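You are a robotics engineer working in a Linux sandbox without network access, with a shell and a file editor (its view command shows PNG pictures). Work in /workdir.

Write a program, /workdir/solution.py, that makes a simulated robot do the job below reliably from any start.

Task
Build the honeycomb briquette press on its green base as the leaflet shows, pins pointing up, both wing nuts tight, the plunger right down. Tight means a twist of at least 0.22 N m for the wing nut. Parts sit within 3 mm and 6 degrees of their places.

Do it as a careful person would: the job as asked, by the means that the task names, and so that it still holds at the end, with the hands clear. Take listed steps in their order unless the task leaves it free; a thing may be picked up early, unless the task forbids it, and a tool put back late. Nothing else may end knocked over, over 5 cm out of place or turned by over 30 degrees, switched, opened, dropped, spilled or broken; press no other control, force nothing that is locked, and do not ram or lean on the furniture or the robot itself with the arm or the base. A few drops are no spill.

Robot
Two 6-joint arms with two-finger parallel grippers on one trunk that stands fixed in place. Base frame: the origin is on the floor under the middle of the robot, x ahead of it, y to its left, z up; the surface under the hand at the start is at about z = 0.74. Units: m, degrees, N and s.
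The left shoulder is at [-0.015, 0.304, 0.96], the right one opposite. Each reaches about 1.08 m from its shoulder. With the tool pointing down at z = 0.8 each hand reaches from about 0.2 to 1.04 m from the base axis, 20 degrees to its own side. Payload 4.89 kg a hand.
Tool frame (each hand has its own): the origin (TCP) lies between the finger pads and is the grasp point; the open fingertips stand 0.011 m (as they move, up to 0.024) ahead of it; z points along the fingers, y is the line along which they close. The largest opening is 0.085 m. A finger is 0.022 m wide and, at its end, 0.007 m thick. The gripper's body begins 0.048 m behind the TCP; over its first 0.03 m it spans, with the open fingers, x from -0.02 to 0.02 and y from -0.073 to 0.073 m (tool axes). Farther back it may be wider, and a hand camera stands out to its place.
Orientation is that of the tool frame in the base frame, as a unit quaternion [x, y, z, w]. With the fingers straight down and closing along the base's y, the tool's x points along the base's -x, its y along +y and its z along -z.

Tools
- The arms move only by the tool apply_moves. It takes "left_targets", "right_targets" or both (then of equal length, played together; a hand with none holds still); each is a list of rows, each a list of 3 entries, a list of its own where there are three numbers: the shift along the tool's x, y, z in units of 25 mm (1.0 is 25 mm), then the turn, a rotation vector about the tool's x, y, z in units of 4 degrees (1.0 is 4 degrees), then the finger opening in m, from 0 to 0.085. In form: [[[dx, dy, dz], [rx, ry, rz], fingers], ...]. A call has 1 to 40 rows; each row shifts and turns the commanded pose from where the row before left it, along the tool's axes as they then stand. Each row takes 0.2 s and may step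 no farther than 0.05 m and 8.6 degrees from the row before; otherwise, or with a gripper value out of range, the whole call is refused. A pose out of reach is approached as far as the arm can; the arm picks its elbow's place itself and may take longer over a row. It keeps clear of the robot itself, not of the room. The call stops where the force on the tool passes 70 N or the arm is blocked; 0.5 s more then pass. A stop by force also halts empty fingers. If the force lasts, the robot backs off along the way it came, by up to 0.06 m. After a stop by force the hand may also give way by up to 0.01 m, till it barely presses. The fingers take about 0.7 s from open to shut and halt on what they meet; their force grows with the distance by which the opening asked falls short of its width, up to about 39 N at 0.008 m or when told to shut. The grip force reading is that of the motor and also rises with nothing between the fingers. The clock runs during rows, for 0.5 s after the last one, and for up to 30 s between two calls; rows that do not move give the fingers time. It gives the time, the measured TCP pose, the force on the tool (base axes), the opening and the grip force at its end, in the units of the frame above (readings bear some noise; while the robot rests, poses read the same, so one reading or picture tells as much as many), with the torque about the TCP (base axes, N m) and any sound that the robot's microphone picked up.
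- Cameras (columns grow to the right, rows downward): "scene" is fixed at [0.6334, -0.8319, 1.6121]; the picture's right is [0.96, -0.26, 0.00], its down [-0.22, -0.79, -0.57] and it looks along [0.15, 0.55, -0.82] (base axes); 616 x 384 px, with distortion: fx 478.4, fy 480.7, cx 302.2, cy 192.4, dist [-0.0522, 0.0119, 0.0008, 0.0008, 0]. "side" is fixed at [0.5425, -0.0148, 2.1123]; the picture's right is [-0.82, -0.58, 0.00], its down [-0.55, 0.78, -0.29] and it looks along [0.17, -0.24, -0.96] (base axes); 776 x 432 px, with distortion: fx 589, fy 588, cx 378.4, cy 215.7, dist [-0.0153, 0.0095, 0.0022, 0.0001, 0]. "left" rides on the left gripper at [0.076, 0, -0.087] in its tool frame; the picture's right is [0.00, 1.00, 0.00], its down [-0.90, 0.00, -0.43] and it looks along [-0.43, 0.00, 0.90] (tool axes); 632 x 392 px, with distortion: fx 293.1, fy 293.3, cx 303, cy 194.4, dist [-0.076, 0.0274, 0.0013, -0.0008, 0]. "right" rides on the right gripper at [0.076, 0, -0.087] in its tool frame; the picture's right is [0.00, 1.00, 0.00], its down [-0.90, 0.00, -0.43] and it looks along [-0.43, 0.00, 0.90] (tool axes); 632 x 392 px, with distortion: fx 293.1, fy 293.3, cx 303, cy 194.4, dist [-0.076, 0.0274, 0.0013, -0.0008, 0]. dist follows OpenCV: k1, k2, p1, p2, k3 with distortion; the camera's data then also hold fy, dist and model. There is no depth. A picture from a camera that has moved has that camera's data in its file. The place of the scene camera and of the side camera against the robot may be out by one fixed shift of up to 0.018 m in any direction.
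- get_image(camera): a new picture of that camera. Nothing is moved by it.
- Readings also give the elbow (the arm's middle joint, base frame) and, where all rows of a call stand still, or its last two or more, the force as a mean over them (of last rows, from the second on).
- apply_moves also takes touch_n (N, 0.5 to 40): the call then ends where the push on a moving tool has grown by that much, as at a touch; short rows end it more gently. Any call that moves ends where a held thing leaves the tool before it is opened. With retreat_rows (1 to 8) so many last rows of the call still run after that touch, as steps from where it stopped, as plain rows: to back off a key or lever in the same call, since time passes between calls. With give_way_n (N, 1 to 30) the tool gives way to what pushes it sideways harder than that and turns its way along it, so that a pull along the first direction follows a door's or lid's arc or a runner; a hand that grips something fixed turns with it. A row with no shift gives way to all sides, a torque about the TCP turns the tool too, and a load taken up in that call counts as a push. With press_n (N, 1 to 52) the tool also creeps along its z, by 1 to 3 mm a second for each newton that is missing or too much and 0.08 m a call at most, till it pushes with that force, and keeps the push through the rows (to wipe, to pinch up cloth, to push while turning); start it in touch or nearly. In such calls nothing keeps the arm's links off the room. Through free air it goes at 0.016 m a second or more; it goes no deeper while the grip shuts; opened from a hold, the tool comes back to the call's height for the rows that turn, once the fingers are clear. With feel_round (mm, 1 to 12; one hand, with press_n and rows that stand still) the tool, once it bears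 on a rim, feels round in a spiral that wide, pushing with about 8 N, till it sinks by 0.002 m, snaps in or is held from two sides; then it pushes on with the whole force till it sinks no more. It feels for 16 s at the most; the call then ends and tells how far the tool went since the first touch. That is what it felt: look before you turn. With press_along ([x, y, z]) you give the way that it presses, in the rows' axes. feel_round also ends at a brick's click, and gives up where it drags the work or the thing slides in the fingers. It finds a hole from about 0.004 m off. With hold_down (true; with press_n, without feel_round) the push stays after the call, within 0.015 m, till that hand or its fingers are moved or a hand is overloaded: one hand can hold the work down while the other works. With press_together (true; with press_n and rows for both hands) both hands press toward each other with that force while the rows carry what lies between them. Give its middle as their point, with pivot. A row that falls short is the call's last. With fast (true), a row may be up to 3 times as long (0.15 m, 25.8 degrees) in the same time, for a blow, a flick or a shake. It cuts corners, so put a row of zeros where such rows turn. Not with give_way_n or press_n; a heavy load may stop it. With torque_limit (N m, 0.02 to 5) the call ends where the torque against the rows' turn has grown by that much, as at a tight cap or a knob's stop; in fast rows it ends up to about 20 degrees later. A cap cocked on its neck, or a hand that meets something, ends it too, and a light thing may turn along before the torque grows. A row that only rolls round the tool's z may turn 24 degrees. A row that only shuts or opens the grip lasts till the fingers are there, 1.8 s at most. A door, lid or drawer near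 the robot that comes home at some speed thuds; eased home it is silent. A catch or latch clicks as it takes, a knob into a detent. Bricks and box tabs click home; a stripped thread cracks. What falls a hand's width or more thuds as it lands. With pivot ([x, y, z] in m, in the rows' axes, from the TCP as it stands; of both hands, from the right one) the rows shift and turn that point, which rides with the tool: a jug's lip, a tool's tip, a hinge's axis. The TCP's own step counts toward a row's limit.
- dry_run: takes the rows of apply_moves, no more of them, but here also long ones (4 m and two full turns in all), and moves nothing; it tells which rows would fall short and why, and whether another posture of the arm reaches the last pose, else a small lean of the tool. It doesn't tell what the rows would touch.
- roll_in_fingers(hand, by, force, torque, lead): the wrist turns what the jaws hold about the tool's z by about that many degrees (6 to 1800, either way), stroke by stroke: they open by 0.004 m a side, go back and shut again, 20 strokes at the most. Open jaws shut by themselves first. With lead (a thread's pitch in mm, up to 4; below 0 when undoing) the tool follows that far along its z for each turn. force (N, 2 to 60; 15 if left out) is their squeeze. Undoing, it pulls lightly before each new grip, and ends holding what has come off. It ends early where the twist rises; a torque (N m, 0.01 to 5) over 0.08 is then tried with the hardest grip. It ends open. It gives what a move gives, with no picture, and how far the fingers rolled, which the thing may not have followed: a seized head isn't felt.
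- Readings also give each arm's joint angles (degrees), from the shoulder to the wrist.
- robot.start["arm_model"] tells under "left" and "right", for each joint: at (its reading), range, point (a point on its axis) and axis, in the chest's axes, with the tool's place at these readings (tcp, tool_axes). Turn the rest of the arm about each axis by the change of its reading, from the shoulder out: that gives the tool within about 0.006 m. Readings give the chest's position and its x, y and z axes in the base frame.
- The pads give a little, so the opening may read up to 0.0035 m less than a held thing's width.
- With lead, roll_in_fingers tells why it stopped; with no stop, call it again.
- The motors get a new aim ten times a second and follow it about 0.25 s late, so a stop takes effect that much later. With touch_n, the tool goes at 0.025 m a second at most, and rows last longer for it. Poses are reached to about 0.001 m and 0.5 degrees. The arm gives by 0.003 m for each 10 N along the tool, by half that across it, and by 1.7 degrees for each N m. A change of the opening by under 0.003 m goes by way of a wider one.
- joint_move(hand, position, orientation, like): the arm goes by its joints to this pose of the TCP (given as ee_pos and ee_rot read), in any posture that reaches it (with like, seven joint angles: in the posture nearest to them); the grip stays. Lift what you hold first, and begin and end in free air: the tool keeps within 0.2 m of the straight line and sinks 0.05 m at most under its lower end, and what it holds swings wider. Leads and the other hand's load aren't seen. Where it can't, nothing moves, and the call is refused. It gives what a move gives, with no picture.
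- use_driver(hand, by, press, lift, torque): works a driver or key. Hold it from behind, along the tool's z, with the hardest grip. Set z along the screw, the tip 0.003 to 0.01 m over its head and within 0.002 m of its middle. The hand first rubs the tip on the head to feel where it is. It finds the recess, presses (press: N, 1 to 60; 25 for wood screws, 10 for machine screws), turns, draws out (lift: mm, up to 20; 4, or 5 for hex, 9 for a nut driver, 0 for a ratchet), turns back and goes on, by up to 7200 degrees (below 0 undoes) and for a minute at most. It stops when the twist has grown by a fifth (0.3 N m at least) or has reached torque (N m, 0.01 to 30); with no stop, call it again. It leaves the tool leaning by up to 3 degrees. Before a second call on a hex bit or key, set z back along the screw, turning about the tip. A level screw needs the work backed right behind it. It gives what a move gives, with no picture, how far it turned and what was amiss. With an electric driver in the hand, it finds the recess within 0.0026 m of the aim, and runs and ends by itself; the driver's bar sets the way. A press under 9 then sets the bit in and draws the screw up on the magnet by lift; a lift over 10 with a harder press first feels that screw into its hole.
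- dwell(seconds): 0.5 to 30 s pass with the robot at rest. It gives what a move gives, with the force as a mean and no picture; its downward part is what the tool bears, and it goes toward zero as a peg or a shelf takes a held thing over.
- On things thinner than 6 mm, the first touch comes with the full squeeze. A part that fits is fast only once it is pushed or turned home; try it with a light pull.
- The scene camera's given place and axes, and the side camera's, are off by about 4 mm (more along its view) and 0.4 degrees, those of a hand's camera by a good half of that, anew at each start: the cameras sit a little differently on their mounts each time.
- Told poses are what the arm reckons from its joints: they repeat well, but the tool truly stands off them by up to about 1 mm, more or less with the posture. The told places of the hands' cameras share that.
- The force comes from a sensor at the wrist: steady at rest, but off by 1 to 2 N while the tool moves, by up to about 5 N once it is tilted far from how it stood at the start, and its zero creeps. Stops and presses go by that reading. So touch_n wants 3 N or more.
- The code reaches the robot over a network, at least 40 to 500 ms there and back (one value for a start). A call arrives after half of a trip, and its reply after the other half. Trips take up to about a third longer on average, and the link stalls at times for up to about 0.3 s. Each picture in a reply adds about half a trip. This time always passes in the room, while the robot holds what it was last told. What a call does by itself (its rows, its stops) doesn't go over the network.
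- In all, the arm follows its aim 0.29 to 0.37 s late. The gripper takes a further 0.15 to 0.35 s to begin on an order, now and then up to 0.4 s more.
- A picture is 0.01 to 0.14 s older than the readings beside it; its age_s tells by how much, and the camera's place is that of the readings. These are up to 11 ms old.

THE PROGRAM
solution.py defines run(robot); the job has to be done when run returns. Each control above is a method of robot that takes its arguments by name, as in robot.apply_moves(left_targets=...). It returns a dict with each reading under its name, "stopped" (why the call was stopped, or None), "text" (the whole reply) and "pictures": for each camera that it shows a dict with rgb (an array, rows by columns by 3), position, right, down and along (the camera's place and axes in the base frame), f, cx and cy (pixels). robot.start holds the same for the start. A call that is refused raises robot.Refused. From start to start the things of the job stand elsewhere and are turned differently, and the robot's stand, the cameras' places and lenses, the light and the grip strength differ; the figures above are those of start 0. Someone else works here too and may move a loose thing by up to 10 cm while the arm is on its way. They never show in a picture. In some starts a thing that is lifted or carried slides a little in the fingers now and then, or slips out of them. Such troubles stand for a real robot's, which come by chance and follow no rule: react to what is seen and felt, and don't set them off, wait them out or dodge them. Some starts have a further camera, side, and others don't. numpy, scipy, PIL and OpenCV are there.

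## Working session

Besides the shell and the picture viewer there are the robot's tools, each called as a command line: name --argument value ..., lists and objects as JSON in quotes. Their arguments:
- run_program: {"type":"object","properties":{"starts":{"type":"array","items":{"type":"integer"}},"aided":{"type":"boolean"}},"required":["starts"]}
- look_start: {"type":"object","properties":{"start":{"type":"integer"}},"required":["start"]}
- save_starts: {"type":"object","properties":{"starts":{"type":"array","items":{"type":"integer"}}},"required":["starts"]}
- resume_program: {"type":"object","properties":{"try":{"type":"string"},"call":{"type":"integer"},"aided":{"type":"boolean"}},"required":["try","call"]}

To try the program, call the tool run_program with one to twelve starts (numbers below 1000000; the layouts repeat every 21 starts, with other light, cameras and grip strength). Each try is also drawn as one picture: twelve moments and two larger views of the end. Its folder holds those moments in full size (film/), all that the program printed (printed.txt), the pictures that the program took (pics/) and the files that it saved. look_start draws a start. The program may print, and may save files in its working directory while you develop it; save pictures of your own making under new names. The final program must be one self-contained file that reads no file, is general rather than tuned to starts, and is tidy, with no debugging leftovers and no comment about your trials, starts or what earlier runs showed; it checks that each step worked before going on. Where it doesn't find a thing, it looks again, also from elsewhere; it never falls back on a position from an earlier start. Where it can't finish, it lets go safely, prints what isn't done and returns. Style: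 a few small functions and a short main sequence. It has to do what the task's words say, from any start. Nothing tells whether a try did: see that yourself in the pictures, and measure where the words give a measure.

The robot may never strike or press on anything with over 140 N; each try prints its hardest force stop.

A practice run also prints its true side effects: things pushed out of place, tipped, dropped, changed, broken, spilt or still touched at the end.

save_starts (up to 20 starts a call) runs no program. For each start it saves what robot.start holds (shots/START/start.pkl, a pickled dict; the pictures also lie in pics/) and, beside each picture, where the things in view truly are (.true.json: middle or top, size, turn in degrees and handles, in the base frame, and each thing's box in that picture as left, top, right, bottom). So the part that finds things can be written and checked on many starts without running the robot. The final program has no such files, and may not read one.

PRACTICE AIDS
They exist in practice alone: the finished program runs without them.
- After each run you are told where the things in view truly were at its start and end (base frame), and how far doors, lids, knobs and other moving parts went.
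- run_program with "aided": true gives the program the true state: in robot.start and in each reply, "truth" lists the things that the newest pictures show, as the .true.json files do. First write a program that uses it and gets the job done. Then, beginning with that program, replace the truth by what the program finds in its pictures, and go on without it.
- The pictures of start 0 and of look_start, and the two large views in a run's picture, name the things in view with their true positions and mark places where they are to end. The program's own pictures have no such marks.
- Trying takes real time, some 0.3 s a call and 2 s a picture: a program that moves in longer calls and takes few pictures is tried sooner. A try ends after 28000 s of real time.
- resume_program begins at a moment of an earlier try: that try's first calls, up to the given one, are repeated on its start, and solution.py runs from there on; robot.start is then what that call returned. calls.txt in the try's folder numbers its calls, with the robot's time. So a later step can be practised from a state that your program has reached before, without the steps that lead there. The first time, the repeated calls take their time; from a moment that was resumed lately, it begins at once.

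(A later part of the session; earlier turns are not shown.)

View /workdir/v/ends.png

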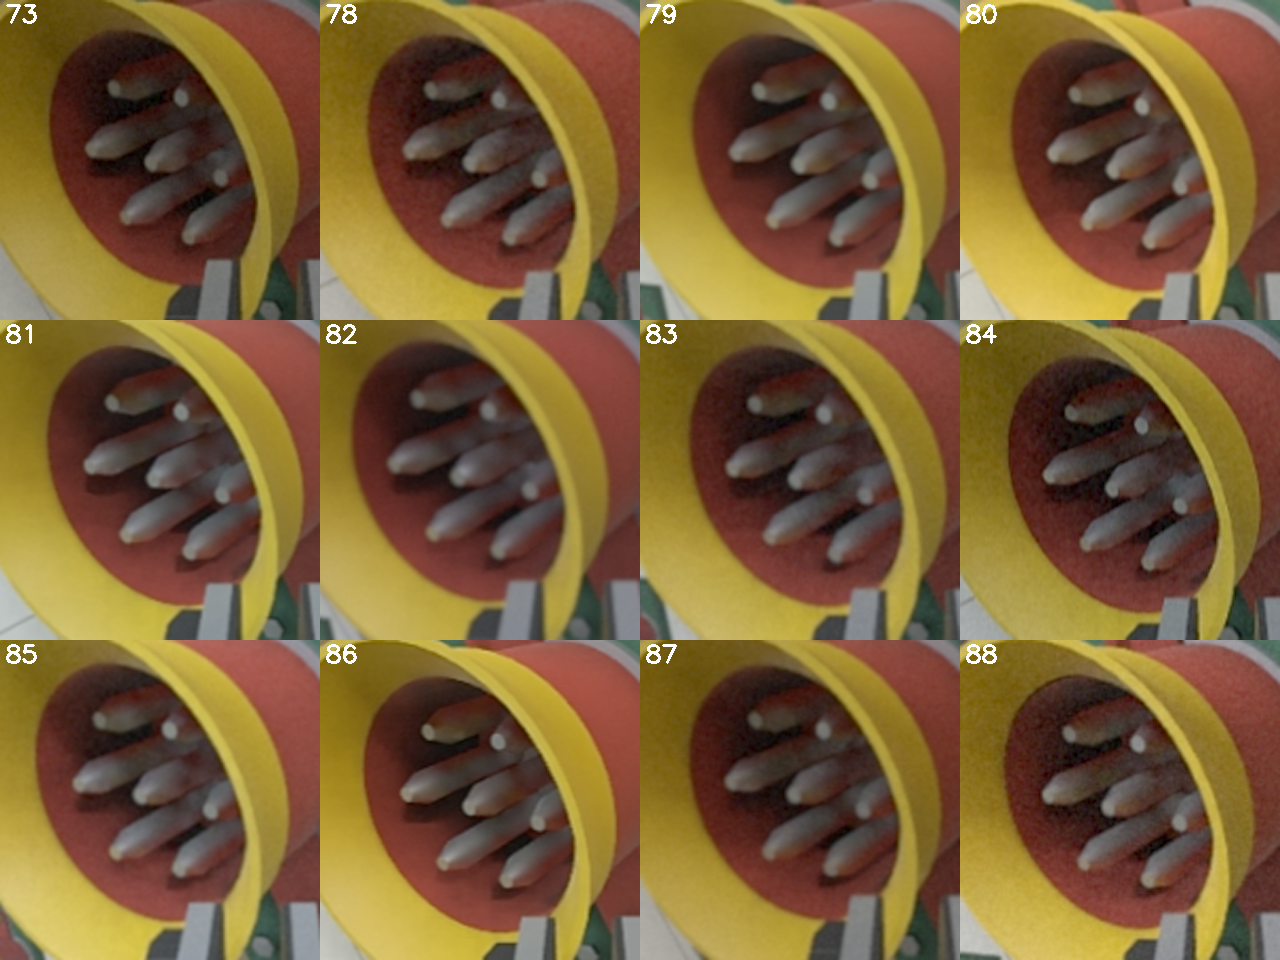

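View /workdir/runs/038_start79/film.png

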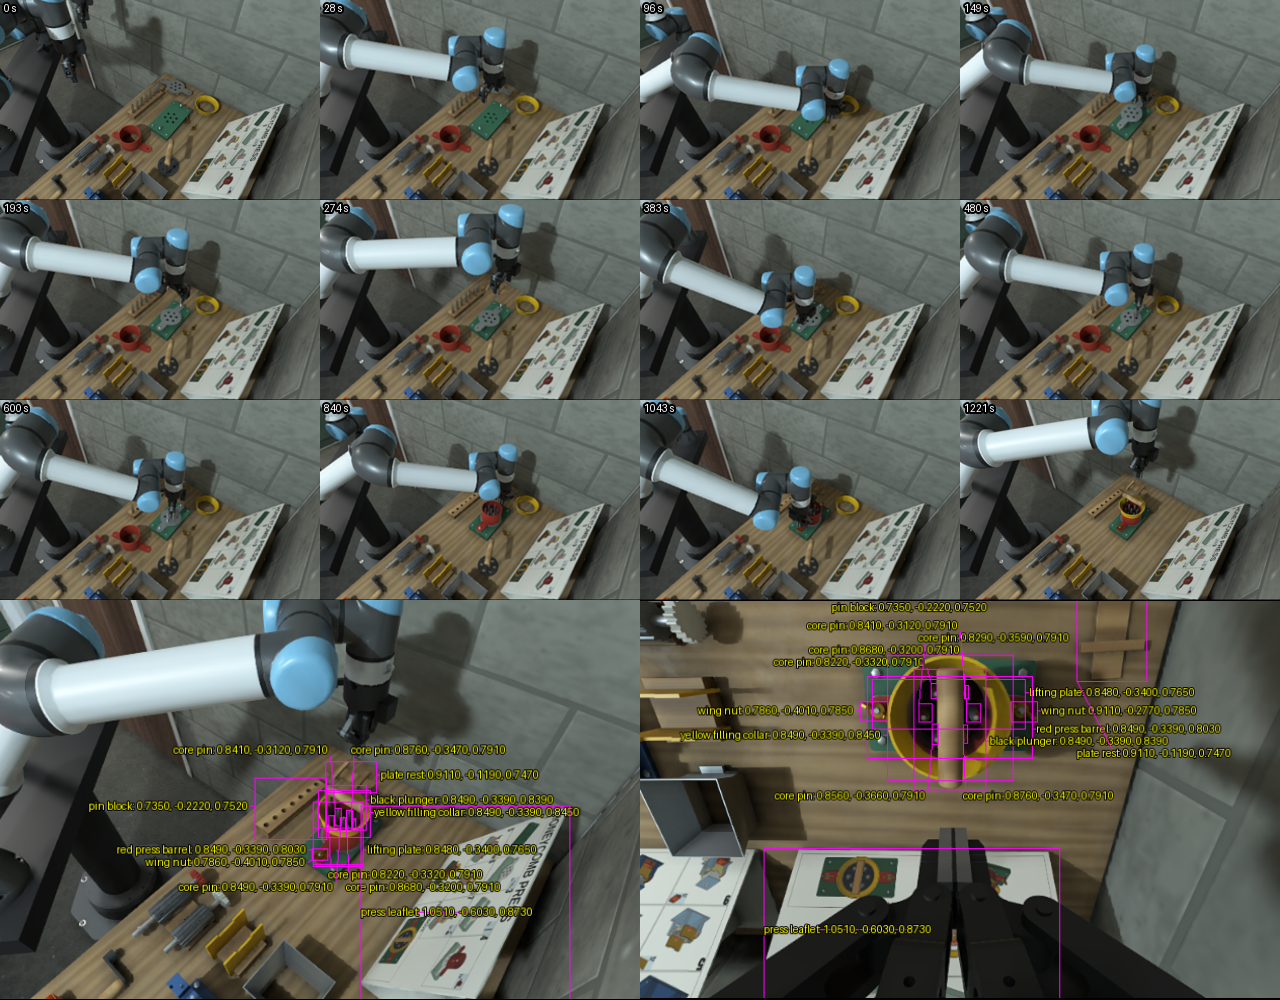

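```bash
cd /workdir && cmp solution.py runs/038_start88/solution.py && echo "same as the validated file"; grep -niE "trial|debug|todo|earlier run|start [0-9]|truth|pickle|open\(|imread" solution.py; grep -n "print(" solution.py; tail -16 solution.py
```

```text
same as the validated file
1129:        print(f"{thing.part.name}: {trouble}")
1504:        print(f"Stopped: {trouble}. Not fitted: {', '.join(steps)}.")
    robot.apply_moves(left_targets=[[list(step), [0, 0, 0], 0.085]] * 8, touch_n=15)


def run(robot):
    steps = {"lifting plate": fit_plate, "pins": fit_pins, "barrel": fit_barrel,
             "wing nuts": fit_nuts, "collar": fit_collar, "plunger": fit_plunger}
    hand = Hand(robot)
    try:
        park_left_hand(robot)
        bench = Bench(hand)
        for name in list(steps):
            steps[name](bench)
            del steps[name]
    except (Trouble, robot.Refused) as trouble:
        print(f"Stopped: {trouble}. Not fitted: {', '.join(steps)}.")
    hand.rise(0.1)
```

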